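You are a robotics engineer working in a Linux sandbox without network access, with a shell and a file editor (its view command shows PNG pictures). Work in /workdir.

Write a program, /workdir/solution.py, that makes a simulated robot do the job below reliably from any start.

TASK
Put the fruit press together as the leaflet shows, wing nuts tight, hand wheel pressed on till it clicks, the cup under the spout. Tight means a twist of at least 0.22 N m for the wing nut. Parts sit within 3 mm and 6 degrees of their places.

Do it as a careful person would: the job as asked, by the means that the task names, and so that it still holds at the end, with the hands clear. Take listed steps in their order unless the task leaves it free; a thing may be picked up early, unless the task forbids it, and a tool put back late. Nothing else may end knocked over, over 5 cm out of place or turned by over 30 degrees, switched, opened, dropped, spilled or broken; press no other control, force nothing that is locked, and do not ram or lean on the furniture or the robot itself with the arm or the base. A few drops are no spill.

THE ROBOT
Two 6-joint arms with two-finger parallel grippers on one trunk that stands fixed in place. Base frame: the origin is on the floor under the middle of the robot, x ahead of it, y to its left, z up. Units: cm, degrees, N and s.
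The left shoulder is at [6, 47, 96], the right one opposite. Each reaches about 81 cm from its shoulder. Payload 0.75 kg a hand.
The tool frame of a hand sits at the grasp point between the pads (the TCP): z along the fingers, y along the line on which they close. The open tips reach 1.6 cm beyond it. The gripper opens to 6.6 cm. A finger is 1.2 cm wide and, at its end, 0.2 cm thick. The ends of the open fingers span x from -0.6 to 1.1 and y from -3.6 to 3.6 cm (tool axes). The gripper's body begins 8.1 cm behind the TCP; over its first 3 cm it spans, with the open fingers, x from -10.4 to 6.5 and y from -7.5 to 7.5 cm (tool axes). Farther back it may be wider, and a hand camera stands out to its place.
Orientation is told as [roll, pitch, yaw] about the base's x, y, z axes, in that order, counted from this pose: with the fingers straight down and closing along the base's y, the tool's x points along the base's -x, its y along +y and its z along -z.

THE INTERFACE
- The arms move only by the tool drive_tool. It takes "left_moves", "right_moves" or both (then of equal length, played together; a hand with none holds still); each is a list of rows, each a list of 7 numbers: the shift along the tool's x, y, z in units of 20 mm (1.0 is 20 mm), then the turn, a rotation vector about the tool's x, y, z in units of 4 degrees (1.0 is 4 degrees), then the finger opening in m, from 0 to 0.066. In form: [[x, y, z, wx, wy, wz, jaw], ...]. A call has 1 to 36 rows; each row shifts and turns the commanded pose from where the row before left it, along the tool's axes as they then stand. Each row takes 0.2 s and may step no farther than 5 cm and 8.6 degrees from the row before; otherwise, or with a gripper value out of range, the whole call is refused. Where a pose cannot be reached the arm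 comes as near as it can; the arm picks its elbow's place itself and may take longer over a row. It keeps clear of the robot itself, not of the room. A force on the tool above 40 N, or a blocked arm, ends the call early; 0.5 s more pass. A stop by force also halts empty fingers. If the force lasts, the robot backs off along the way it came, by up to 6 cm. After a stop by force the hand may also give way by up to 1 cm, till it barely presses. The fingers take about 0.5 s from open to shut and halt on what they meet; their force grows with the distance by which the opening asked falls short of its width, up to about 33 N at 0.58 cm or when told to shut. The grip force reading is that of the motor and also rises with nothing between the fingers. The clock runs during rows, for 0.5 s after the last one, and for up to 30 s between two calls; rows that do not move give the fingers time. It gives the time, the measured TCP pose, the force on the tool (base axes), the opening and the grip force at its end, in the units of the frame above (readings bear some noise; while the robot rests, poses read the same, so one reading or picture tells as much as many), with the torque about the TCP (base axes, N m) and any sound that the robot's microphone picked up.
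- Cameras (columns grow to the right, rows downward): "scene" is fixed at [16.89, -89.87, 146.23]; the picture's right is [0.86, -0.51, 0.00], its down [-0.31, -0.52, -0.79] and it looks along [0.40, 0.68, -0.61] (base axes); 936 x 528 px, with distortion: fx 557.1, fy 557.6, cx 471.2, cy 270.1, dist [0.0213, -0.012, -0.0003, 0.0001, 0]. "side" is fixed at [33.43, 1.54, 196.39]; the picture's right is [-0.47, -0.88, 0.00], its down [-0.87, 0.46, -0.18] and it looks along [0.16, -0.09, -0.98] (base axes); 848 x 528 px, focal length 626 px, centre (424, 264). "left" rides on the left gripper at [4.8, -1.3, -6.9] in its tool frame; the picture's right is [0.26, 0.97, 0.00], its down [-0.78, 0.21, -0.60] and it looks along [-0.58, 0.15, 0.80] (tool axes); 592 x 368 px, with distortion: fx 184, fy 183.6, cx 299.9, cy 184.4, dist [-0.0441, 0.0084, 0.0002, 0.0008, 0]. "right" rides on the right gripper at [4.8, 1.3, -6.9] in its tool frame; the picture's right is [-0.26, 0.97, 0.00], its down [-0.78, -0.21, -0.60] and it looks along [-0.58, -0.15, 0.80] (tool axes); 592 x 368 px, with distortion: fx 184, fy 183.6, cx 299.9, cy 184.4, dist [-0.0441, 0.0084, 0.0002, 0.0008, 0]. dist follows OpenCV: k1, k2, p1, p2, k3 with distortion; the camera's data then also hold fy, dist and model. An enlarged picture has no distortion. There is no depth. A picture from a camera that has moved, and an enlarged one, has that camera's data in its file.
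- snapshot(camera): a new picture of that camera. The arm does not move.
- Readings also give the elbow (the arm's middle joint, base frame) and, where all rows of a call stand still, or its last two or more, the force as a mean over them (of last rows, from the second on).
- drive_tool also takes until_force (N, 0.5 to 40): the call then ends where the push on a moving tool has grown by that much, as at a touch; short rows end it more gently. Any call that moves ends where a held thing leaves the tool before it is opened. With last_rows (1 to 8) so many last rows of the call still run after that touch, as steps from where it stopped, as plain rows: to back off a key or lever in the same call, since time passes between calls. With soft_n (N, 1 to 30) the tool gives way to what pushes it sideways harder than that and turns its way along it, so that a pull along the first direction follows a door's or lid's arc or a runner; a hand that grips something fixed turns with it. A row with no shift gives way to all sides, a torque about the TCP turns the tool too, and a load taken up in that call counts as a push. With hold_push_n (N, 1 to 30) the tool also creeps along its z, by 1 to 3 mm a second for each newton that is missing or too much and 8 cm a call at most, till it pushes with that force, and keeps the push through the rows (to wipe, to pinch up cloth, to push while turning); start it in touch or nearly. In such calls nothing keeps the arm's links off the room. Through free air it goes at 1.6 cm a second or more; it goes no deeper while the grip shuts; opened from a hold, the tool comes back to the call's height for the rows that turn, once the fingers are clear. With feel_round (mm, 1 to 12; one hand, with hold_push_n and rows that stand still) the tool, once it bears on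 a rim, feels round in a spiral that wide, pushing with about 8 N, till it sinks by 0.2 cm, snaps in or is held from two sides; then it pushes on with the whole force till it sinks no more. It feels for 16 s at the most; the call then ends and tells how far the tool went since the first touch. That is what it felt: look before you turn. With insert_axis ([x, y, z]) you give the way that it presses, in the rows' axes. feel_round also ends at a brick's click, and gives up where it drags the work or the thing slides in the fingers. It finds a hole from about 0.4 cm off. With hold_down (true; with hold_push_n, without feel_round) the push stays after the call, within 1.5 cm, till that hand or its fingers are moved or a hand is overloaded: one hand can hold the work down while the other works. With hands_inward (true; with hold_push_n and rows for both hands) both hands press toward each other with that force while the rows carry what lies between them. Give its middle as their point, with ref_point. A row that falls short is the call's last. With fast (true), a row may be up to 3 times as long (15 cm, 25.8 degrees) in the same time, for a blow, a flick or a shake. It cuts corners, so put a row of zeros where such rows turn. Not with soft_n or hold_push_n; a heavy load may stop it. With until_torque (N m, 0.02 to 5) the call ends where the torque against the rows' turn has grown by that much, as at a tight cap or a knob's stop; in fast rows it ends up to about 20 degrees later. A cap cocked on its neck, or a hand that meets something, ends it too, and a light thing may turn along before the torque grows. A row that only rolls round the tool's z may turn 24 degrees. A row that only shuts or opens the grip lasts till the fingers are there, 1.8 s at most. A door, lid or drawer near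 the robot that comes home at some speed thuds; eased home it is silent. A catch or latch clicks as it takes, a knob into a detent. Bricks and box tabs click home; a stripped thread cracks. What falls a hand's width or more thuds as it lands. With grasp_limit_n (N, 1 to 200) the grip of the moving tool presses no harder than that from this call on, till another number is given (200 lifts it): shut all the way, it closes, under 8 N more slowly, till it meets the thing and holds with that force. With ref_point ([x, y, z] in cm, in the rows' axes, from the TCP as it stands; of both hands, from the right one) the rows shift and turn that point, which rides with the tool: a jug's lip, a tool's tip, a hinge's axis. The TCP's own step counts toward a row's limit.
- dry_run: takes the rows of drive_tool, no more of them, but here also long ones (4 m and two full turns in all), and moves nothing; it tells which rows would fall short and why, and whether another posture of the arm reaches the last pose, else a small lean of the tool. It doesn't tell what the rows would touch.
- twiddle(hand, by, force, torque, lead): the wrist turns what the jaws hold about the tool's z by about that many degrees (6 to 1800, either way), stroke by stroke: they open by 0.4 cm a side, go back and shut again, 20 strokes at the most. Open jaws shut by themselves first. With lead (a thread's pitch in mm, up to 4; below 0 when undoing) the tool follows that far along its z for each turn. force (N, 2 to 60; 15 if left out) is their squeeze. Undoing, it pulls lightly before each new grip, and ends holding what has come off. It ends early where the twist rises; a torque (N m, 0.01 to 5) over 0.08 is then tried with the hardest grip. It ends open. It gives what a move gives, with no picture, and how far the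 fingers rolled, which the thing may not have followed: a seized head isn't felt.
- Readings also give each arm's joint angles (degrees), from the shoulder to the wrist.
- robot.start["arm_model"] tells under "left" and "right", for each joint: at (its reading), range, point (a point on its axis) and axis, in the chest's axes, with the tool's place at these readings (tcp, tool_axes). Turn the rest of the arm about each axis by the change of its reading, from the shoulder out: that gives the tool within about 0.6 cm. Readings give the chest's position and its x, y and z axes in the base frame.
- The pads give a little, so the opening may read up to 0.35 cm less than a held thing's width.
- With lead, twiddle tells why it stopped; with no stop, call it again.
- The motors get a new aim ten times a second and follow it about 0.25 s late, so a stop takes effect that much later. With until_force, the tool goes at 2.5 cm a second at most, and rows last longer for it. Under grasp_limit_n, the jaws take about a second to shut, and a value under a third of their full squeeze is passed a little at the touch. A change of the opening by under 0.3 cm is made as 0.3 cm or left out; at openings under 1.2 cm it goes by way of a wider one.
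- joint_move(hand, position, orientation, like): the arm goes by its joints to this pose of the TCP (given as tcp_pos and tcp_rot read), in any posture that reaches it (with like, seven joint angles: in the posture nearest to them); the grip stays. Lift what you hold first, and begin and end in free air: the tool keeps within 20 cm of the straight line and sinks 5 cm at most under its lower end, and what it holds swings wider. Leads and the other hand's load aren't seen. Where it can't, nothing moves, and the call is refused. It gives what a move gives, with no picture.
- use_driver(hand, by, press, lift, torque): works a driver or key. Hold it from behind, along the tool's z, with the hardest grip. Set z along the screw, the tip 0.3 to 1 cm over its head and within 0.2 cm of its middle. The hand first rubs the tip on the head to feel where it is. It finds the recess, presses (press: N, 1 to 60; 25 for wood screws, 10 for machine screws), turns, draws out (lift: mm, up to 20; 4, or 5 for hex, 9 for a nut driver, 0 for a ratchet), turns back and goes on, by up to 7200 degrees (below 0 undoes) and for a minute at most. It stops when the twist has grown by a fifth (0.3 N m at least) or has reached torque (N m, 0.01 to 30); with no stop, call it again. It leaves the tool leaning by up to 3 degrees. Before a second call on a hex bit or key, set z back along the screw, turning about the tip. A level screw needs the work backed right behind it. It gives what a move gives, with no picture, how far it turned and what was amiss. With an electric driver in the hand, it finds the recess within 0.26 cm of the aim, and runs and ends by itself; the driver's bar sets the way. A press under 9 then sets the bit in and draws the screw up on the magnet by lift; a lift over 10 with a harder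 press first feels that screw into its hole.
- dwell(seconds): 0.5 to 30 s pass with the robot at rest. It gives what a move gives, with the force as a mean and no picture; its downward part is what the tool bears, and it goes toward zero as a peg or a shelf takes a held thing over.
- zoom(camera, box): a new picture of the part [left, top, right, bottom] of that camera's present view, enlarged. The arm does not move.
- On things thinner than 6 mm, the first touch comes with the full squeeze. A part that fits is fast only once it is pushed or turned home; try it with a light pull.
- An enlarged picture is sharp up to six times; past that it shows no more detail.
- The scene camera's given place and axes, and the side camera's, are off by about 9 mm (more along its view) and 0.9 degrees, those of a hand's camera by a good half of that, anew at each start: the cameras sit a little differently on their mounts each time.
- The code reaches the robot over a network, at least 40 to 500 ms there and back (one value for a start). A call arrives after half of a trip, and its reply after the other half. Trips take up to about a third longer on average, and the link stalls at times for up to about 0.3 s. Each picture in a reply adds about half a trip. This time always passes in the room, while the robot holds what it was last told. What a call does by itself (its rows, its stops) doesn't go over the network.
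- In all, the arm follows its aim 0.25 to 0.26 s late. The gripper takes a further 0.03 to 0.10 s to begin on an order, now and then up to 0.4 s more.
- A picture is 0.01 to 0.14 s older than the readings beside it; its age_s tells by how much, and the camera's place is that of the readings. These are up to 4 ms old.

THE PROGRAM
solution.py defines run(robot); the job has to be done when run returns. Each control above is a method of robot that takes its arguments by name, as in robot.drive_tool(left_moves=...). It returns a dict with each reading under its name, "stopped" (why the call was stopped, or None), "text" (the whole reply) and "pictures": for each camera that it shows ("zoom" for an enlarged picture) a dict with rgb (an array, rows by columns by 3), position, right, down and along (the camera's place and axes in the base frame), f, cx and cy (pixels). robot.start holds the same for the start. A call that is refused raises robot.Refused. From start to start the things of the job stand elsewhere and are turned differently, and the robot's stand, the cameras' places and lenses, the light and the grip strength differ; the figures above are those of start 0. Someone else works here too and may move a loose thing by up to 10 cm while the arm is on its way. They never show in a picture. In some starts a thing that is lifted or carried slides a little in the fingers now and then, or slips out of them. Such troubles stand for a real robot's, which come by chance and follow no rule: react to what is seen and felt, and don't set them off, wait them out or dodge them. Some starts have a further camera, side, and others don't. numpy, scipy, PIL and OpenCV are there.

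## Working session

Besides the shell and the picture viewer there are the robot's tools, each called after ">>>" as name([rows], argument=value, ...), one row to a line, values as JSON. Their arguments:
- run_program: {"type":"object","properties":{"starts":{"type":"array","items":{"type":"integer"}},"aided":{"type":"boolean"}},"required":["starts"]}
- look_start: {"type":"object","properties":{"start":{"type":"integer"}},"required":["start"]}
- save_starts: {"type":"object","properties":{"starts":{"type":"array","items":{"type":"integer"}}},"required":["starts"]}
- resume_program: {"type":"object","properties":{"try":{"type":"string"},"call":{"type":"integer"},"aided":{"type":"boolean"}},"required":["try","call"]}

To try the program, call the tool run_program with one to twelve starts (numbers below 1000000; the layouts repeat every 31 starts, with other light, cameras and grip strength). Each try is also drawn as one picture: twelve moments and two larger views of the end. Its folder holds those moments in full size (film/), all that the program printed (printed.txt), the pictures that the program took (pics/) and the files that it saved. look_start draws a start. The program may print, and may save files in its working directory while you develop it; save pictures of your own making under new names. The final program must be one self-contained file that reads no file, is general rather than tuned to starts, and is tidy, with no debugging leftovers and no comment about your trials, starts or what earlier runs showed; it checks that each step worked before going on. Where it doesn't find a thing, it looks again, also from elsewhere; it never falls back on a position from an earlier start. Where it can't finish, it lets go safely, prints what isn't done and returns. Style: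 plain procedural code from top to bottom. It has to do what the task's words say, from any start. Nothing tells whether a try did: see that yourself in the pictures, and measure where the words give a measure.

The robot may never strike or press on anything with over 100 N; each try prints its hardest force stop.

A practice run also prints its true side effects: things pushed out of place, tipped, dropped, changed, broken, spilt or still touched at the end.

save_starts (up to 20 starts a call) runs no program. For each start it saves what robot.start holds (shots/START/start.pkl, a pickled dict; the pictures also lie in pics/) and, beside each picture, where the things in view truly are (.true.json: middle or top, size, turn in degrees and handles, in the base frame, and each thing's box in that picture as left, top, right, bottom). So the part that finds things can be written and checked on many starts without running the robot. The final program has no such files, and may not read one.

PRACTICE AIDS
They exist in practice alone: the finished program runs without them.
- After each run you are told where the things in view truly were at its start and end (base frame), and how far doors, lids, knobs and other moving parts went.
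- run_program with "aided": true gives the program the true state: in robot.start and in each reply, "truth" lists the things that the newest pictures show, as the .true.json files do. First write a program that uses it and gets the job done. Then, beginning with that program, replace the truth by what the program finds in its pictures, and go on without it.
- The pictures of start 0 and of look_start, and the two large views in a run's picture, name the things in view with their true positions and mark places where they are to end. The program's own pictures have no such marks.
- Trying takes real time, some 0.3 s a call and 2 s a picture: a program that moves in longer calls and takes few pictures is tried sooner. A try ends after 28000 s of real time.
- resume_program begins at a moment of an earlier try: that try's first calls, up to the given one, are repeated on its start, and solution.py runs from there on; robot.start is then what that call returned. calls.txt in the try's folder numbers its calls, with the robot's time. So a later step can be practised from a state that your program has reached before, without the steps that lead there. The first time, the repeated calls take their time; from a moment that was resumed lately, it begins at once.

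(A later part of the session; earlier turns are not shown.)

```bash
cd /workdir/dev; cat src/f_vision.py; cat src/g_search.py; cat src/d_parts.py
```

```text
# ---------------------------------------------------------------- fitting models to pictures

def present_stance():
    return {arm.name: (arm.q, arm.opening) for arm in world.arms}


def make_view(camera, picture):
    """The picture as brightness and two colour contrasts, with the robot's stance when it was taken."""
    mix = np.array([[1 / 3, 1 / 3, 1 / 3], [1.5, -1.5, 0], [0, 1, -1]], np.float32)
    image = cv2.GaussianBlur(cv2.transform(np.log(picture['rgb'].astype(np.float32) + 16), mix), (0, 0), 0.8)
    return Record(camera=camera, lens=lens_of(picture), image=image, stance=present_stance(), maps={})


def project(lens, points):
    """Pixels of points in the camera's frame."""
    xy = points[..., :2] / np.maximum(points[..., 2:], 0.3)
    if lens.dist is not None:
        k1, k2, p1, p2, _ = lens.dist
        x, y = xy[..., 0], xy[..., 1]
        r2 = np.minimum(x * x + y * y, 9)
        g = 1 + k1 * r2 + k2 * r2 * r2
        xy = np.stack([x * g + 2 * p1 * x * y + p2 * (r2 + 2 * x * x), y * g + p1 * (r2 + 2 * y * y) + 2 * p2 * x * y], -1)
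    return xy * lens.f + lens.centre


def in_picture(lens, points):
    uv = project(lens, points)
    return np.all((uv > 3) & (uv < lens.size - 4), -1) & (points[..., 2] > 1)


def sample(image, uv):
    uv = uv.astype(np.float32)
    return cv2.remap(image, uv[..., 0], uv[..., 1], cv2.INTER_LINEAR)


def screens(camera, stance, but=None):
    """All that may stand in the camera's line of sight."""
    shapes = shapes_of([thing for thing in world.things if thing is not but], stance)
    for arm in world.arms:
        own = arm_shapes(arm, true_joints(arm, stance), stance[arm.name][1])
        shapes += own[but is arm.fingers:1 if camera.hand is arm else None]
    return shapes


def rounded(points, along, eye):
    """A stave's edges are rounded: where one forms the outline, that lies a little farther out."""
    across = unit(np.cross(along, eye - points))
    share = np.sum(unit(np.sign(points - STAVE.middle) * (np.abs(along) < 0.5)) * across, 1, keepdims=True)
    return points + across * STAVE_ROUNDING * (np.sign(share) - share) * (np.abs(share) > 0.707)


def visible_marks(thing, camera, lens, stance, most=350):
    """Points and directions, in the room, of the thing's marks that the camera sees."""
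    kind = thing.kind or fingers(round(stance[thing.hand.name][1], 2))
    T, C = place(thing, stance), place(camera, stance)
    eye = apply(inverse(T), C[:3, 3])
    points = rounded(kind.marks[:, :3], kind.marks[:, 3:6], eye) if kind is STAVE else seen_from(kind.marks, eye)
    k = np.nonzero(in_picture(lens, apply(inverse(C) @ T, points)))[0][:3 * most]
    k = k[~blocks(kind, eye, points[k])]
    k = k[~hidden_by(screens(camera, stance, thing), C[:3, 3], apply(T, points[k]))][:most]
    return apply(T, points[k]), kind.marks[k, 3:6] @ T[:3, :3].T


def grain(view, level):
    """Edge strength times twice the edge's direction, smoothed to that level of a pyramid."""
    if ('grain', level) not in view.maps:
        if level:
            field = cv2.pyrDown(grain(view, level - 1)) * 1.6
        else:
            gx, gy = cv2.Sobel(view.image, cv2.CV_32F, 1, 0) / 4, cv2.Sobel(view.image, cv2.CV_32F, 0, 1) / 4
            xx, xy, yy = (gx * gx).sum(2), (gx * gy).sum(2), (gy * gy).sum(2)
            field = np.dstack([yy - xx, -2 * xy]) / (xx + yy + 0.02)[..., None]
        view.maps['grain', level] = field
    return view.maps['grain', level]


def grain_match(view, level, uv, along):
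    field = sample(grain(view, level), uv / 2 ** level)
    x, y = along[..., 0], along[..., 1]
    return field[..., 0] * (x * x - y * y) + field[..., 1] * 2 * x * y


def lock_on(view, uv, along, G, S, spread):
    """The likeliest nudge within the covariance S that lays the marks on edges; G takes nudges to pixels."""
    values, vectors = np.linalg.eigh(S)
    root = vectors * np.sqrt(np.maximum(values, 0))
    pixels = (G[:120] @ root).reshape(-1, 6)
    kept, width = np.zeros((1, 6)), 1.3
    while width * spread > 0.8:
        tries = kept[world.random.integers(len(kept), size=1200)] + width * world.random.normal(size=(1200, 6))
        tries[:len(kept)] = kept
        level = int(np.clip(np.log2(width * spread / 2.5), 0, 4))
        moved = uv[:120] + (tries @ pixels.T).reshape(len(tries), -1, 2)
        score = grain_match(view, level, moved, along[:120]).mean(1) - 0.004 * np.sum(tries ** 2, 1)
        kept, width = tries[np.argsort(-score)[:20]], width * 0.5
    return root @ kept[0]


def nearest_edges(view, uv, along, reach):
    """How far across each mark the best edge within reach lies, and how clear that edge is."""
    step = max(1.0, reach / 8)
    s = np.arange(-np.ceil(reach / step) - 2, np.ceil(reach / step) + 3) * step
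    across = uv[:, None] + s[:, None] * np.c_[-along[:, 1], along[:, 0]][:, None]
    profile = sum(sample(view.image, across + k * along[:, None]) for k in (-1.5, 0, 1.5)) / 3
    slope = norm(profile[:, 2:] - profile[:, :-2])
    inner = slope[:, 1:-1]
    peaks = (inner >= slope[:, :-2]) & (inner > slope[:, 2:]) & (inner > 0.05)
    merit = np.where(peaks, np.sqrt(inner) * np.exp(-(s[2:-2] / reach) ** 2), 0)
    i, j = np.arange(len(uv)), merit.argmax(1)
    a, b, c = slope[i, j], slope[i, j + 1], slope[i, j + 2]
    return s[j + 2] + step * 0.5 * (a - c) / np.minimum(a - 2 * b + c, -1e-6), peaks[i, j] * np.minimum(b / 0.2, 1)


def measure(thing, view):
    """Fit the thing's model to the view. The result is the nudge of the thing against the camera."""
    points, directions = visible_marks(thing, view.camera, view.lens, view.stance)
    if len(points) < 15:
        return None
    centre, into = points.mean(0), inverse(place(view.camera, view.stance))
    J = sway(thing, centre, view.stance) - sway(view.camera, centre, view.stance)
    S = J @ world.P @ J.T + 1e-8 * np.eye(6)
    scale = view.lens.f[0] / np.median(apply(into, points)[:, 2])
    noise = np.hypot(0.45, 0.015 * scale)

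    def linearise(nudge):
        R = rot(nudge[3:])
        levers = (points - centre) @ R.T
        local = apply(into, centre + nudge[:3] + levers)
        uv = project(view.lens, local)
        G = np.stack([project(view.lens, local + 0.01 * axis) - uv for axis in into[:3, :3].T], -1) / 0.01
        along = unit(np.einsum('nij,nj->ni', G, directions @ R.T))
        return uv, along, np.concatenate([G, np.radians(np.cross(levers[:, None], G))], -1)

    uv, along, G = linearise(np.zeros(6))
    spread = np.sqrt(np.einsum('nij,jk,nik->', G, S, G) / len(G) / 2)
    nudge = lock_on(view, uv, along, G, S, spread)
    for reach in np.array([8, 6, 5, 4, 4]) * noise:
        uv, along, G = linearise(nudge)
        offset, clear = nearest_edges(view, uv, along, reach)
        A = G[:, 1] * along[:, :1] - G[:, 0] * along[:, 1:]
        weight = clear / (1 + (3 * offset / reach) ** 2) ** 2
        weight *= min(0.3, 25 / max(weight.sum(), 1)) / noise ** 2
        H = A.T @ (A * weight[:, None])
        gain = np.linalg.inv(np.eye(6) + H @ S)
        pull = gain @ (A.T @ (weight * (offset + A @ nudge)))
        nudge = S @ pull
    agrees = (clear > 0) & (np.abs(offset) < 2 * noise)
    return Record(J=J, pull=pull, firmness=gain @ H, nudge=nudge, surprise=np.sqrt(nudge @ pull), count=len(points), scale=min(scale, 60),
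                  quality=np.mean(agrees * np.clip(2 * grain_match(view, 0, uv[None], along)[0] + 0.5, 0, 1)))


def believe(fit):
    PJ = world.P @ fit.J.T
    world.x = world.x + PJ @ fit.pull
    world.P = world.P - PJ @ fit.firmness @ PJ.T
    world.P = (world.P + world.P.T) / 2


# ---------------------------------------------------------------- finding things on the table

TABLE_COLOUR = [5.0, 0.28, 0.33]
COLOURS = {'green': ([-1.1, -0.9, -0.15], [0.6, 0.3, 0.2]), 'slate': ([-1.0, -0.5, -0.5], [0.4, 0.15, 0.15]),
           'red': ([-0.3, 1.0, -0.25], [0.5, 0.4, 0.2]), 'brass': ([-0.4, 0.0, 0.7], [0.6, 0.2, 0.3]),
           'oak': ([-0.6, 0.3, 0.36], [0.4, 0.15, 0.25]), 'pale': ([0.35, -0.27, -0.32], [0.4, 0.1, 0.1]),
           'enamel': ([-0.2, -0.25, -0.3], [0.6, 0.1, 0.12])}
WORK_AREA = np.array([[22.0, -70.0], [92.0, 72.0]])
CELL = 6


def open_sight(view, height):
    """Where, on a coarse grid of the picture, the camera sees down to that height, and the points it sees there."""
    C, lens = place(view.camera, view.stance), view.lens
    uv = np.stack(np.meshgrid(*[np.arange(0, n, CELL, dtype=float) for n in lens.size]), -1)
    xy = (uv - lens.centre) / lens.f
    for _ in range(3):
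        xy += (uv - project(lens, np.dstack([xy, np.ones(xy.shape[:2])]))) / lens.f
    rays = np.dstack([xy, np.ones(xy.shape[:2])]) @ C[:3, :3].T
    points = C[:3, 3] + rays * (height - C[2, 3]) / np.minimum(rays[..., 2:], -1e-3)
    sight = np.all((points[..., :2] > WORK_AREA[0] - 10) & (points[..., :2] < WORK_AREA[1] + 10), -1)
    sight[sight] = ~hidden_by(screens(view.camera, view.stance), C[:3, 3], points[sight])
    return sight, points


def likeness(view, colour, level):
    """How near each pixel comes to the colour, which is told against that of the table."""
    if 'table' not in view.maps:
        sight, points = open_sight(view, TABLE)
        sight &= (np.abs(points[..., 0] - 58) < 20) & (np.abs(points[..., 1]) < 55)
        view.maps['table'] = np.median(view.image[::CELL, ::CELL][sight], 0) if sight.sum() > 150 else TABLE_COLOUR
    if (colour, level) not in view.maps:
        mean, spread = np.array(COLOURS[colour], np.float32)
        view.maps[colour, level] = cv2.pyrDown(likeness(view, colour, level - 1)) if level else np.exp(
            -0.5 * np.sum(((view.image - np.float32(view.maps['table']) - mean) / spread) ** 2, -1))
    return view.maps[colour, level]


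def evidence(kind, tries, views, sights, blur, marks):
    """How well the kind's colour and edges show at each of the poses tried, over all views that see it."""
    total, weight = np.zeros(len(tries)), np.full(len(tries), 0.6)
    for view, sight in zip(views, sights):
        T = inverse(place(view.camera, view.stance)) @ tries
        k = np.nonzero(sample(cv2.dilate(sight, np.ones((9, 9))), project(view.lens, T[None, :, :3, 3]) / CELL)[0])[0]
        if not len(k):
            continue
        R, t = np.swapaxes(T[k, :3, :3], 1, 2), T[k, None, :3, 3]
        level = int(np.clip(np.log2(blur * view.lens.f[0] / max(np.median(t[..., 2]), 5)), 0, 4))
        uv, halo = project(view.lens, kind.spots @ R + t), project(view.lens, kind.halo @ R + t)
        seen, like = sample(sight, uv / CELL), likeness(view, kind.colour, level)
        score = np.mean(seen * (sample(like, uv / 2 ** level) - sample(like, halo / 2 ** level).mean(1, keepdims=True)), 1)
        if marks:
            points = seen_from(kind.marks[:marks], -np.einsum('kij,kj->ki', R, t[:, 0])) @ R + t
            uv = project(view.lens, points)
            along = unit(project(view.lens, points + 0.05 * kind.marks[:marks, 3:6] @ R) - uv)
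            score += 2 * seen.mean(1) * grain_match(view, level, uv, along).mean(1)
        total[k] += score
        weight[k] += seen.mean(1)
    for thing in world.things:
        if thing.kind is kind:
            total[distance(kind, apply(inverse(place(thing)), tries[:, :3, :3] @ kind.middle + tries[:, :3, 3])) < 0.9] = 0
    return total / weight


def laid(kind, states):
    """Poses on the table, or in a rack, for rows of x, y, yaw and the number of the way to lie."""
    places = pose(turns(2, states[:, 2]), np.c_[states[:, :2], np.full(len(states), TABLE)])
    poses = places @ np.array(kind.rests)[states[:, 3].astype(int)]
    for rack in shapes_of(world.things) if kind is STAVE else []:
        x, y, _ = apply(inverse(rack[1]), places[:, :3, 3]).T
        racked = (np.abs(x) < 12) & (np.abs(y) < 3.4) & (states[:, 3] == 0) & (rack[0] is RACK)
        poses[racked] = rack[1] @ pose(turns(0, -3 * y[racked]), np.outer(x[racked], X) + Z * RACK_FLOOR)
    return poses


def search(kind, views, area=WORK_AREA, ways=(0,)):
    """The likeliest poses of the kind within the area, best first, each with its score."""
    height = TABLE + max(apply(kind.rests[0], kind.spots)[:, 2].mean() - 1, 0.1)
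    sights = [open_sight(view, height)[0].astype(np.float32) for view in views]
    n = int(np.clip(np.prod(area[1] - area[0]) * 2, 4000, 20000))
    states = np.c_[world.random.uniform(*area, (n, 2)), world.random.uniform(-kind.swing, kind.swing, n), world.random.choice(ways, n)]
    scores = evidence(kind, laid(kind, states), views, sights, 0.7, 0)
    for keep, blur, turn in ((40, 1.0, 1), (24, 0.7, 0.4), (16, 0.5, 0.15), (10, 0.3, 0.08), (6, 0.15, 0.04), (6, 0.1, 0.02)):
        states = np.repeat(states[peaks(states, scores, keep)], 50, 0)
        change = world.random.normal(size=(len(states), 3)) * [blur, blur, turn * kind.swing * min(4 / kind.radius, 1) ** 0.5]
        change *= world.random.uniform(0, 1.3, (len(states), 1))
        change[::50] = 0
        states[:, :3] += change
        scores = evidence(kind, laid(kind, states), views, sights, blur, 100 if kind.radius < 10 else 250)
    best = peaks(states, scores, 3, 3.5)
    return list(zip(laid(kind, states[best]), scores[best]))


def peaks(states, scores, count, apart=1.5):
    scores, best = scores.copy(), []
    while len(best) < count and scores.max() > -np.inf:
        best.append(scores.argmax())
        scores[(norm(states[:, :2] - states[best[-1], :2]) < apart) & (states[:, 3] == states[best[-1], 3])] = -np.inf
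    return best


# ---------------------------------------------------------------- the press and its parts

TABLE = 74.0
TRAY_FLOOR, POCKET_TOP, POCKET_RADIUS = 5.53, 7.45, 5.525
POST_Y, POST_TOP, COLUMN_TOP = 9.8, 20.12, 11.79
PAD_X, PAD_TOP = -12.19, 0.23
HOOP_HOME, YOKE_HOME = 13.45, 15.58
STAVE_LENGTH, SLEEVE_LENGTH, BEAM_LOW, BEAM_TOP, PIN_FOOT, PIN_TOP = 9.0, 6.0, 2.21, 3.54, 9.3, 10.6
RACK_FLOOR, RACK_DEPTH, STAVE_ROUNDING = 0.8, 1.73, 0.15
RACK_SLOTS = [at(5.2 * k, 0, RACK_FLOOR) for k in range(-2, 3)]
SIDEWAYS = pose(turns(0, 90))


def base_solids():
    solids = [drum(8.48, 5.28, TRAY_FLOOR, marked=False), drum(8.48, 5.28, 6.79, bore=8.07), circle(8.07, TRAY_FLOOR),
              drum(3.48, 0, PAD_TOP, PAD_X), box(PAD_X + 3.3, 0, -0.87, 0.87, 0, PAD_TOP),
              box(-11.16, -8.2, -1.05, 1.05, 5.28, TRAY_FLOOR)]
    for k in range(10):
        solids += [box(r, r + 0.29, -0.85, 0.85, TRAY_FLOOR, POCKET_TOP, at(yaw=18 + 36 * k)) for r in (4.61, 6.15)]
        solids += [prism([(5.4, -0.22), (6.28, -0.5), (6.28, 0.5), (5.4, 0.22)], TRAY_FLOOR, 7.4, at(yaw=36 * k))]
    for side in (1, -1):
        y = side * POST_Y
        solids += [drum(0.4, COLUMN_TOP, POST_TOP, 0, y), drum(1.29, 6.6, COLUMN_TOP, 0, y, r_top=1.09),
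                   box(-1.3, 1.3, y - 1.3, y + 1.3, 0.6, 6.6), box(-4.29, 4.29, y - 1.56, y + 1.56, 0, 0.6),
                   box(-11.16, -8.2, side * 1.05, side * 1.48, 5.28, 6.66)]
    return solids


def part(name, solids, colour, spots, rests=(np.eye(4),), swing=180, weight=0.3):
    """spots show the part's colour and the halo beside them does not; rests are its ways to lie."""
    m = model(*solids, name=name, colour=colour, spots=np.array(spots, float), rests=rests, swing=swing, weight=weight)
    halo = np.vstack([m.spots + apply(at(yaw=a), X * r) for r in (1, 1.7, 2.6, 3.5) for a in range(0, 360, 30)])
    halo = halo[np.abs(distance(m, halo) - 1.1) < 0.4]
    m.halo = halo[np.random.default_rng(0).permutation(len(halo))[:16]]
    return m


def ring(r, z, n=8):
    return [(r * np.cos(a), r * np.sin(a), z) for a in (np.arange(n) + 0.5) * 2 * np.pi / n]


def rack_solids():
    return [box(-12.76, 12.76, -3.38, 3.38, 0, 0.75)] + [box(-12.76, 12.76, y, y + 0.84, 0.75, 2.53) for y in (0.63, -1.47)]


def stave_solid(place=np.eye(4)):
    return box(-1.356, 1.356, -0.456, 0.456, 0.044, STAVE_LENGTH - 0.044, place)


WING = [(0.8, 0.0), (1.72, 0.85), (1.75, 2.07), (1.32, 2.22), (0.62, 1.1)]
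FLAT, PRONE = at(0, 0.9, 0.84) @ SIDEWAYS, at(0, 0.9, 1.26) @ pose(turns(0, 118.6))
BASE = part('base', base_solids(), 'green', ring(7.5, 6, 6) + [(0, 0, 5.5), (-10.5, 0, 6), (PAD_X - 2, 0, 0)] +
            [(x, side * POST_Y, z) for side in (1, -1) for x, z in ((-3, 0), (3, 0), (0, 10))], swing=30)
LEAFLET = part('leaflet', [prism([(0, 0.7), (18, 0), (15, 26.6)], -21, 21, SIDEWAYS, marked=False),
                           line((0, -21, 0.7), (0, 21, 0.7)), line((15, -21, 26.6), (15, 21, 26.6)),
                           line((0, -21, 0.7), (15, -21, 26.6)), line((0, 21, 0.7), (15, 21, 26.6))],
               'pale', [(15 * s, y, 0.7 + 26 * s) for s in (0.03, 0.3, 0.6) for y in (-20, -10, 0, 10, 20)], swing=20)
RACK = part('rack', rack_solids(), 'slate', [(x, y, 0.7) for x in (-11, -4, 4, 11) for y in (-2.4, 2.4)])
FULL_RACK = part('rack', rack_solids() + [stave_solid(slot) for slot in RACK_SLOTS], 'slate', RACK.spots)
STAVE = part('stave', [stave_solid()], 'oak', [(0, 0, z) for z in (3, 4.5, 6, 7.5, 8.5)],
             (np.eye(4), at(0, 4.5, 0.5) @ SIDEWAYS, at(-4.5, 0, 1.4) @ pose(turns(1, 90))))
STRAINER = part('strainer', [drum(4.41, 0, 0.2), drum(0.79, 0.2, 3.0)], 'pale', ring(4, 0.2) + ring(2, 0.2, 4), weight=1.2)
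HOOP = part('hoop', [drum(6.6, 0, 1.5, bore=4.76)], 'pale', ring(5.7, 1.5, 12), weight=1.1)
SLEEVE = part('sleeve', [drum(1.0, 0, SLEEVE_LENGTH, bore=0.44)], 'pale', ring(0.72, SLEEVE_LENGTH, 6),
              (np.eye(4), at(0, 3, 1) @ SIDEWAYS))
YOKE = part('yoke', [box(-11.37, 11.37, -1.29, 1.29, BEAM_LOW, BEAM_TOP), drum(1.59, 2.18, 4.15), drum(4.47, 0, 0.5),
                     drum(0.63, 0.5, 8.92), drum(0.9, 8.92, PIN_FOOT), drum(0.47, PIN_FOOT, PIN_TOP),
                     circle(0.46, BEAM_TOP, POST_Y), circle(0.46, BEAM_TOP, -POST_Y)],
            'red', [(x, 0, 3) for x in (-10.8, -8, -5.5, -3, 3, 5.5, 8, 10.8)], weight=4.7)
NUT = part('nut', [drum(0.84, 0, 1.1, bore=0.48)] + [prism(WING, -0.23, 0.23, at(yaw=a) @ SIDEWAYS) for a in (0, 180)],
           'brass', [(x, 0, z) for x, z in ((-1.4, 1.5), (-1, 0.8), (0, 0.5), (1, 0.8), (1.4, 1.5))],
           (FLAT, FLAT @ at(yaw=20), FLAT @ at(yaw=-20), PRONE, np.eye(4), at(z=2.22) @ pose(turns(0, 180))))
WHEEL = part('wheel', [drum(4.43, 0.51, 1.07, bore=3.87, marked=False), circle(4.15, 0.79, flank=0.46), circle(4.15, 0.79, flank=-0.46),
                       drum(1.3, 0, 2.43), circle(1.3, 1.36)] + [box(1.2, 3.9, -0.34, 0.34, 0.61, 1.0, at(yaw=90 * k)) for k in range(4)],
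             'red', ring(4.15, 0.8, 12) + [(0, 0, 2)], weight=1.7)
CUP = part('cup', [drum(2.6, 0, 3.74, bore=2.51, marked=False), drum(2.74, 3.74, 3.88, bore=2.51), drum(2.6, 0, 0.1, marked=False),
                   circle(2.6, 0), circle(2.51, 0.1)] + [line((0, 0, 0), (0, 0, 3.74), (r, r)) for r in (2.6, -2.6)],
           'enamel', ring(1.2, 3, 6), (np.eye(4), at(0, 1.9, 2.65) @ SIDEWAYS))
BUILT = model(drum(6.6, TRAY_FLOOR, 15), box(-1.3, 1.3, -11.4, 11.4, COLUMN_TOP, POST_TOP), drum(1.5, POST_TOP, YOKE_HOME + PIN_TOP))
ELBOW_ROOM = model(drum(11, 0, 1))

# ---------------------------------------------------------------- the robot's own shape


def finger(side, opening):
    def section(x0, x1, y0, y1, z):
        return [(x, side * (opening / 2 + y), z) for x, y in ((x0, y0), (x1, y0), (x1, y1), (x0, y1))]

    tip, knee = section(-0.11, 0.85, -0.03, 0.18, 1.59), section(-1.98, 2.0, 0.47, 2.32, -3.8)
    root, foot = section(-2.6, 3.0, 0.5, 2.9, -4.9), section(-2.0, 2.5, 0.5, 3.0, -7.8)
    return [loft(tip, knee, marked=False), loft(knee, root, marked=False), loft(root, foot, marked=False),
            line(tip[0], tip[1]), line(tip[0], knee[0]), line(tip[2], knee[2])]


@lru_cache(maxsize=None)
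def fingers(opening):
    return model(*finger(1, opening), *finger(-1, opening))


PALM = model(*[box(*size, marked=False) for size in (
    (-2, 2, -7.7, 7.7, -10.4, -7.8), (-3.7, 3.6, -3, 3, -10.6, -8.1), (-2.7, 2.7, -2.9, 2.9, -22, -10.5))])
MOUNT = model(box(-12.2, -6, -2.3, 2.3, -14.8, -9.6, marked=False), box(-6, -3, -2, 2, -14.5, -11.5, marked=False))
LENS = model(box(3, 6.6, -2.5, 2.5, -9.6, -7.2, marked=False))
FORE = model(drum(3.5, 0, FOREARM + 1, marked=False), drum(5.5, -2, 15, marked=False))
HOUSING = model(drum(5.5, 19, 28, marked=False))
UPPER = model(drum(5.5, 0, UPPER_ARM + 2, marked=False))
TRUNK = model(box(-20, 19, -62, 62, 60, 84, marked=False), box(-8, 8, -6, 6, 84, 170, marked=False))
TABLE_TOP = model(box(-25, 47, -68, 68, -5, 0, marked=False))
WALL = model(box(-70, 60, 69, 80, -10, 80, marked=False))
```

```bash
cd /workdir/dev; cat src/h_plan.py | sed -n 1,260p
```

```text
# ---------------------------------------------------------------- choosing grips and ways

PARK = np.array([0.0, -40, 110, 0, 70, 0])
NEUTRAL = np.array([0.0, 0, 90, 0, 0, 0])
REACHES = np.array([1.2, 1.2, 0.9, 0.4, 0.5, 0.2])
PAD_X_OFFSET = 0.38
TIGHT, ROOMY, LEAST_SPARE = 0.12, 1.8, 0.5
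NO_WAY = Record(cost=np.inf)


def grips(point, width, tilts, azimuth=0.0, depth=0.8, cost=0.0, spare=1.4, floor=-9.0, frame=np.eye(4), up=np.zeros(3)):
    """Tool poses in a part's frame that close along its y (turned by azimuth), with the camera below or above.
    They may be meant for a part that lies with the direction up on top."""
    found, family = [], Record()
    for tilt in tilts:
        for side in (0, 180):
            R = turns(2, azimuth) @ turns(1, 180 - tilt) @ turns(2, side)
            T = pose(R, point - R @ [PAD_X_OFFSET, 0, depth])
            short = floor - apply(T, [(-0.11, 0, 1.6), (0.85, 0, 1.6)])[:, 2].min()
            T = shifted(T, R[:, 2] * short / R[2, 2]) if short > 0 else T
            found.append(Record(T=frame @ T, width=width, opening=min(width + spare, 6.6), cost=cost + abs(tilt) / 45, up=up, family=family))
    return found


TILTS = (0, 12, 24, 33, 42, 50, 58, 66, 74, 82, 90)
ROUND = [at(yaw=a) for a in range(0, 360, 12)]
HALVES = [at(), at(yaw=180)]
STRAINER.alike, STRAINER.grips = ROUND, grips([0, 0, 2.25], 1.58, TILTS[:9], depth=0.9, spare=2)
HOOP.alike, HOOP.grips = ROUND, grips([0, 5.68, 0.7], 1.84, range(-56, 57, 8), depth=1.05, floor=0.35)
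WHEEL.alike = [at(yaw=a) for a in range(0, 360, 90)]
WHEEL.grips = [g for a in range(0, 90, 10) for g in grips([0, 0, 1.9], 2.6, TILTS[:8], a, 1.0, spare=2)]
CUP.alike = ROUND
CUP.grips = grips([0, 0, 2.2], 5.2, TILTS[2:9], depth=0.9) + grips([0, 2.55, 3.3], 0.3, range(-66, 67, 6), depth=1.0, cost=7, spare=1.6)
SLEEVE.alike = ROUND + [at(z=SLEEVE_LENGTH) @ pose(turns(0, 180)) @ T for T in ROUND]
SLEEVE.grips = (grips([0, 0, 4.8], 2.0, TILTS, depth=0.7, spare=2) +
                [g for a in (0, 4, 8) for g in grips([0, 0, 5.6], 2.0, range(30, 58, 3), a, 1.25, 4)] +
                grips([0, -1.8, 1.0], 2.0, range(0, 49, 8), 90, 1.0, 3, 2, floor=0.3, frame=inverse(SLEEVE.rests[1])))
YOKE.alike = HALVES
YOKE.grips = [g for a in range(0, 180, 15) for g in grips([0, 0, 7.8], 1.26, TILTS[4:], a, 0.7, spare=2.4) +
              grips([0, 0, 10.0], 0.94, TILTS[-2:], a, 0.9, 2, 2.4)]
STAVE.alike = HALVES + [at(z=STAVE_LENGTH) @ pose(turns(0, 180)) @ T for T in HALVES]
STAVE.grips = (grips([0, 0, 7.8], 1.0, TILTS, depth=0.6) + grips([-0.8, 0, 8.3], 1.0, TILTS[1:], depth=1.0, cost=1) +
               grips([0, 0, 8.0], 2.8, TILTS, 90, 0.9, 0.5, 1.2) + grips([0, 0, 8.5], 2.8, TILTS[2:], 90, 1.2, 1.2, 1.2) +
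               grips([-1.05, 0, 8.4], 1.0, TILTS[3:], depth=1.2, cost=2.5) +
               [g for skew in (-18, 18) for g in grips([0, 0, 8.2], 2.88, TILTS[6:], 90 + skew, 1.0, 7, 1.2)] +
               grips([0, -3.4, 0.5], 2.8, range(0, 49, 8), 90, 1.3, 3, floor=0.25, frame=inverse(STAVE.rests[1])))
NUT.alike = HALVES
LEANS = (0, 10, -10, 20, -20, 28, -28, 35, -35, 40, -40, 45, -45, 50, -50)
NUT.square_grips = (grips([0, -0.55, 0.84], 3.6, LEANS, 90, 0, 0, 1.2, 0.25, inverse(FLAT), Y) +
                    grips([0, -0.2, 0.66], 3.6, LEANS, 90, 0, 0, 1.2, 0.25, inverse(PRONE), PRONE[2, :3]) +
                    [g for side in (1, -1) for g in grips([0, -0.55, 0.84], 3.6, LEANS, 90, 0, 0, 1, 0.78, inverse(FLAT @ at(yaw=8 * side)),
                                                          (FLAT @ at(yaw=20 * side))[2, :3])])
NUT.grips = NUT.square_grips + [g for skew, x, y in ((10, 0, -0.55), (20, 0, -0.55), (30, -0.4, -0.15), (40, -0.4, -0.15)) for side in (1, -1)
                                for g in grips([x * side, y, 0.84], 3.6, LEANS, 90 + skew * side, 0, 1 + skew / 9, 1.4, 0.25, inverse(FLAT), Y)]
NUT.grips += grips([0, 0.35, 0.84], 1.3, LEANS, 0, 0, 4, 1.8, 0.25, inverse(FLAT), Y)


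def spot(places, path, costs=0.0, **traits):
    """Where a part stands or is to stand: poses that will do, the shifts that lead out of there and any swings made there."""
    places = np.array(places)
    usual = dict(homes=places, rim=0.0, deep_enough=None, anchor=world.base, arms=world.arms, grips=None, company=[], daring=0.0, finish=None, swings=[])
    where = Record(places=places, path=np.array(path, float), costs=costs + np.zeros(len(places)), known={}, **{**usual, **traits})
    where.origin = place(where.anchor)
    return where


def slide_out(way):
    return [Z * 0.45 + way / 2, Z * 0.45 + way, Z * 2.5 + way * 1.15]


def way_up(kind, T):
    """Shifts that lift a part off the table: straight up, or first out from under the press."""
    press, outward = scenery(shapes_of([world.base])), unit((apply(T, kind.middle) - place(world.base)[:3, 3]) * [1, 1, 0])
    paths = [[Z * 1.2, Z * 3.2], slide_out(outward * 2.6), slide_out(outward * 4.5)]
    free = [clearance([(kind, shifted(T, path[-1] + Z * z)) for z in (0, 1, 2)], press, 0.3) > 0.2 for path in paths]
    return paths[np.argmax(free)]


def resting_spot(kind, T, company=(), daring=0.0):
    racks = [rack for rack in world.things if rack.kind is RACK and distance(RACK, apply(inverse(place(rack)), [apply(T, kind.middle) - Z * 4.3]))[0] < 0.7]
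    traits = dict(anchor=racks[0], rim=RACK_DEPTH, deep_enough=0.85) if racks and kind is STAVE else {}
    path = way_up(kind, T) if T[2, 3] < TABLE + 4 else [Z * 1.2, Z * 3.2]
    return spot([T @ S for S in kind.alike], path, company=list(company), daring=daring, **traits)


def room():
    T = at(*place(world.base)[:2, 3], TABLE)
    return [(TABLE_TOP, T), (WALL, T), (TRUNK, np.eye(4))]


def strain(arm, q):
    """How awkward postures are; infinite for those that the arm can't take."""
    _, shoulder, elbow, roll, bend, twist = np.moveaxis(q - world.x[arm.error], -1, 0)
    cost = ((np.maximum(45 - elbow, 0) / 9) ** 2 + np.maximum(28 - np.abs(bend), 0) / 8 + (roll / 100) ** 2 +
            (twist / 130) ** 2 + np.maximum(bend - 105, 0) / 8 + np.maximum(shoulder - 65, 0) / 2)
    return np.where((excess(arm, q) == 0) & (np.abs(bend) > 7), cost, np.inf)


def joints_for(arm, T, near=NEUTRAL):
    return backward(arm, shifted(T, -world.x[arm.stand]), near)


def tool_at(arm, q):
    return shifted(forward(arm, q), world.x[arm.stand])


def room_left(arm, q, opening, others, daring=0.0):
    """The clearance of the fingers, or that of the rest of the arm less what it needs on top."""
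    shapes = arm_shapes(arm, q, opening)
    if abs(q[4]) > 70 and clearance(shapes[2:3], scenery(shapes[4:5]), 1.0) < 0.5:
        return -1.0
    least = clearance(shapes[:1], others, 1.0 - daring, -daring)
    spare = 0.5 + max(daring - 0.2, 0)
    return daring + (clearance(shapes[1:5], others, least + spare, -daring) - spare if least > -daring else least)


def reaches(where, arm, grip):
    """Tool poses, postures and their costs for each of the spot's poses."""
    key = arm, grip
    if key not in where.known:
        tools = where.places @ grip.T
        Q = joints_for(arm, tools)
        costs = where.costs + strain(arm, Q)
        out = Q
        for motion in [at(*where.path[-1]), *where.swings] if costs.min() < np.inf else []:
            last, out = out, joints_for(arm, motion @ tools, out)
            costs = np.maximum(costs, where.costs + (np.maximum(45 - out[:, 2], 0) / 9) ** 2)
            costs[(excess(arm, out) > 0) | (np.abs(out - last).max(1) > 80) | (out[:, 4] * np.sign(Q[:, 4]) < LEAP)] = np.inf
        where.known[key] = tools, Q, costs
    return where.known[key]


def squeeze_cost(room):
    return 3 * (1 - room) ** 2 + 10 * max(0.45 - room, 0) if room > TIGHT else np.inf


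def try_stance(thing, where, arm, grip, k):
    """What it costs the arm to have that grip on the thing in the spot's k-th pose, and how it gets away."""
    if 'others' not in where.known:
        where.known['others'] = scenery(shapes_of([t for t in world.things if t is not thing and not t.hand]) + room() + where.company)
    others, (tool, q, cost) = where.known['others'], [column[k] for column in reaches(where, arm, grip)]
    least = room_left(arm, q, grip.width, others, where.daring)
    for motion in [at(*shift) for shift in where.path] + where.swings:
        if least > TIGHT:
            least = min(least, room_left(arm, joints_for(arm, motion @ tool, q), grip.width, others, where.daring))
    if least <= TIGHT:
        return NO_WAY
    stance = way_out(arm, q, grip, others, scenery([(thing.kind, where.places[k])]), least, where.daring)
    return Record(cost=cost + stance.cost, q=q, index=k, way=stance.way, opening=stance.opening, spot=where)


def stance_at(thing, where, arm, grip, limit=np.inf):
    """The best posture, at a cost under the limit, in which the arm has that grip on the thing at the spot."""
    costs, best = reaches(where, arm, grip)[2], NO_WAY
    for k in np.argsort(costs)[:72]:
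        if costs[k] >= min(best.cost, limit) - 0.3:
            break
        key = arm, grip, k
        if key not in where.known:
            where.known[key] = try_stance(thing, where, arm, grip, k)
        if where.known[key].cost < min(best.cost - 0.2, limit):
            best = where.known[key]
    return best


def way_out(arm, q, grip, others, own, least=1.0, daring=0.0):
    """The best opening and way for the hand to draw back from its own part, past the others."""
    T = tool_at(arm, q)
    best = Record(cost=np.inf, way=-4.5 * T[:3, 2], opening=grip.width + LEAST_SPARE)
    for opening, extra in ((grip.opening, 0), (grip.width + LEAST_SPARE, 1.5)):
        most = min(least, room_left(arm, q, opening, others, daring)) if extra + squeeze_cost(least) < best.cost else 0
        for way in (-T[:3, 2], unit(Z - T[:3, 2]), Z) if most > daring or extra else ():
            if extra + squeeze_cost(most) > best.cost - 0.3:
                break
            back = joints_for(arm, shifted(T, np.outer([0.7, 1.5, 3, 4.5], way)), q)
            tight = most if excess(arm, back).max() <= excess(arm, q) and np.abs(back - q).max() < 35 else 0
            for posture in back:
                if tight > TIGHT:
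                    tight = min(tight, room_left(arm, posture, opening, others, daring) + 0.05, room_left(arm, posture, opening, own, daring) + 0.25)
            if extra + squeeze_cost(tight) < best.cost - 0.1:
                best = Record(cost=extra + squeeze_cost(tight), way=way * 4.5, opening=opening)
    return best


def mistrust(arm, grip):
    """The grip's cost, raised by failed moves with it or its like."""
    return grip.cost + sum(1.5 * (move.grip.family is grip.family) + 1.5 * (move.grip is grip) + (move.arm is arm) for move in world.failures)


def choices(thing, spots, limit=np.inf, count=1, arms=None):
    """The best few pairs of arm and grip that serve at all of the spots, best first."""
    every = spots[0].grips or thing.kind.grips
    suited = [grip for grip in every if (spots[-1].places[:, 2, :3] @ grip.up).max() > 0.98]
    pairs = [([reaches(where, arm, grip)[2].min() for where in spots], arm, grip) for arm in arms or spots[0].arms for grip in suited or every]
    found = []
    for bounds, arm, grip in sorted(pairs, key=lambda pair: sum(pair[0]) + mistrust(*pair[1:])):
        cost, stances = sum(bounds) + mistrust(arm, grip), []
        if cost >= limit:
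            break
        for where, bound in zip(spots, bounds):
            if cost < limit:
                stances.append(stance_at(thing, where, arm, grip, limit - cost + bound))
                cost += stances[-1].cost - bound
        if cost < limit:
            found.append(Record(cost=cost, thing=thing, arm=arm, grip=grip, put=stances[0], take=stances[-1]))
            found.sort(key=lambda move: move.cost)
            limit = found[count - 1].cost - 0.4 if len(found) >= count else limit
    return found[:count]


def best_move(thing, spots, limit=np.inf):
    """The move from the last of the spots to the first."""
    return (choices(thing, spots, limit) or [NO_WAY])[0]


def free_places(thing, wishes, company=()):
    """Empty places on the table for the thing, sorted by how well one of the moves in each list of wishes serves there."""
    kind, press = thing.kind, place(world.base)[:3, 3]
    grid = np.array([(x, y, TABLE) for x in np.arange(press[0] - 21.5, press[0] + 16, 2) for y in np.arange(-44, 45, 2)])
    shapes = shapes_of([t for t in world.things if t is not thing and not t.hand]) + list(company)
    space = np.min([distance(m, apply(inverse(T), grid + Z * z)) for m, T in shapes for z in (0.3, 2.5, 6)], 0)
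    space = np.minimum(space - min(np.abs(np.r_[kind.low[:2], kind.high[:2]])), grid[:, 0] - press[0] + 23)
    grid, space = grid[space > 1.1], space[space > 1.1]
    yaws = [0] if len(kind.alike) >= len(ROUND) else range(0, 360 if kind is NUT else 180, 20)
    places = np.vstack([pose(turns(2, np.full(len(grid), yaw)), grid) for yaw in yaws]) @ kind.rests[0]
    costs = np.tile(8 / space, len(yaws))
    for moves in wishes:
        tools = [places[:, None] @ np.array(kind.alike) @ move.grip.T for move in moves]
        costs = costs + np.min([move.cost + strain(move.arm, joints_for(move.arm, T)).min(1) for move, T in zip(moves, tools)], 0)
    others = scenery(shapes)
    while costs.min() < np.inf:
        T = places[costs.argmin()]
        costs[(norm(places[:, :3, 3] - T[:3, 3]) < 4.5) & (norm(places[:, :3, 0] - T[:3, 0]) < 0.4)] = np.inf
        if clearance([(kind, T)], others, 1.1) > 1.0:
            yield resting_spot(kind, T, company, 0.3 * (kind is NUT))


def relay(thing, source, target, puts, limit, company=()):
    """The cheapest pair of moves by way of a free place on the table, told as its first move at the cost of both."""
    best = NO_WAY
    takes = [move for arm in world.arms for move in choices(thing, [source], count=len(puts) + 1, arms=[arm])]
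    for stop in islice(free_places(thing, [puts, takes], company), 12 if limit < np.inf else 60) if takes else []:
        second = best_move(thing, [target, stop], limit - 6)
        first = best_move(thing, [stop, source], limit - 5 - second.cost) if second is not NO_WAY else NO_WAY
        if first is not NO_WAY:
            best = first
            best.cost = limit = first.cost + second.cost + 4
        if limit < puts[0].cost + 9:
            break
    return best


def next_move(things, target, daring=0.0):
    """The move that takes one of the things to the target, or else to a place on the table from where one does."""
    sources, best = [(thing, resting_spot(thing.kind, place(thing), daring=daring)) for thing in things], NO_WAY
    for thing, source in sources:
        best = min(best, best_move(thing, [target, source], best.cost), key=lambda move: move.cost)
    for count in (5, 40):
```

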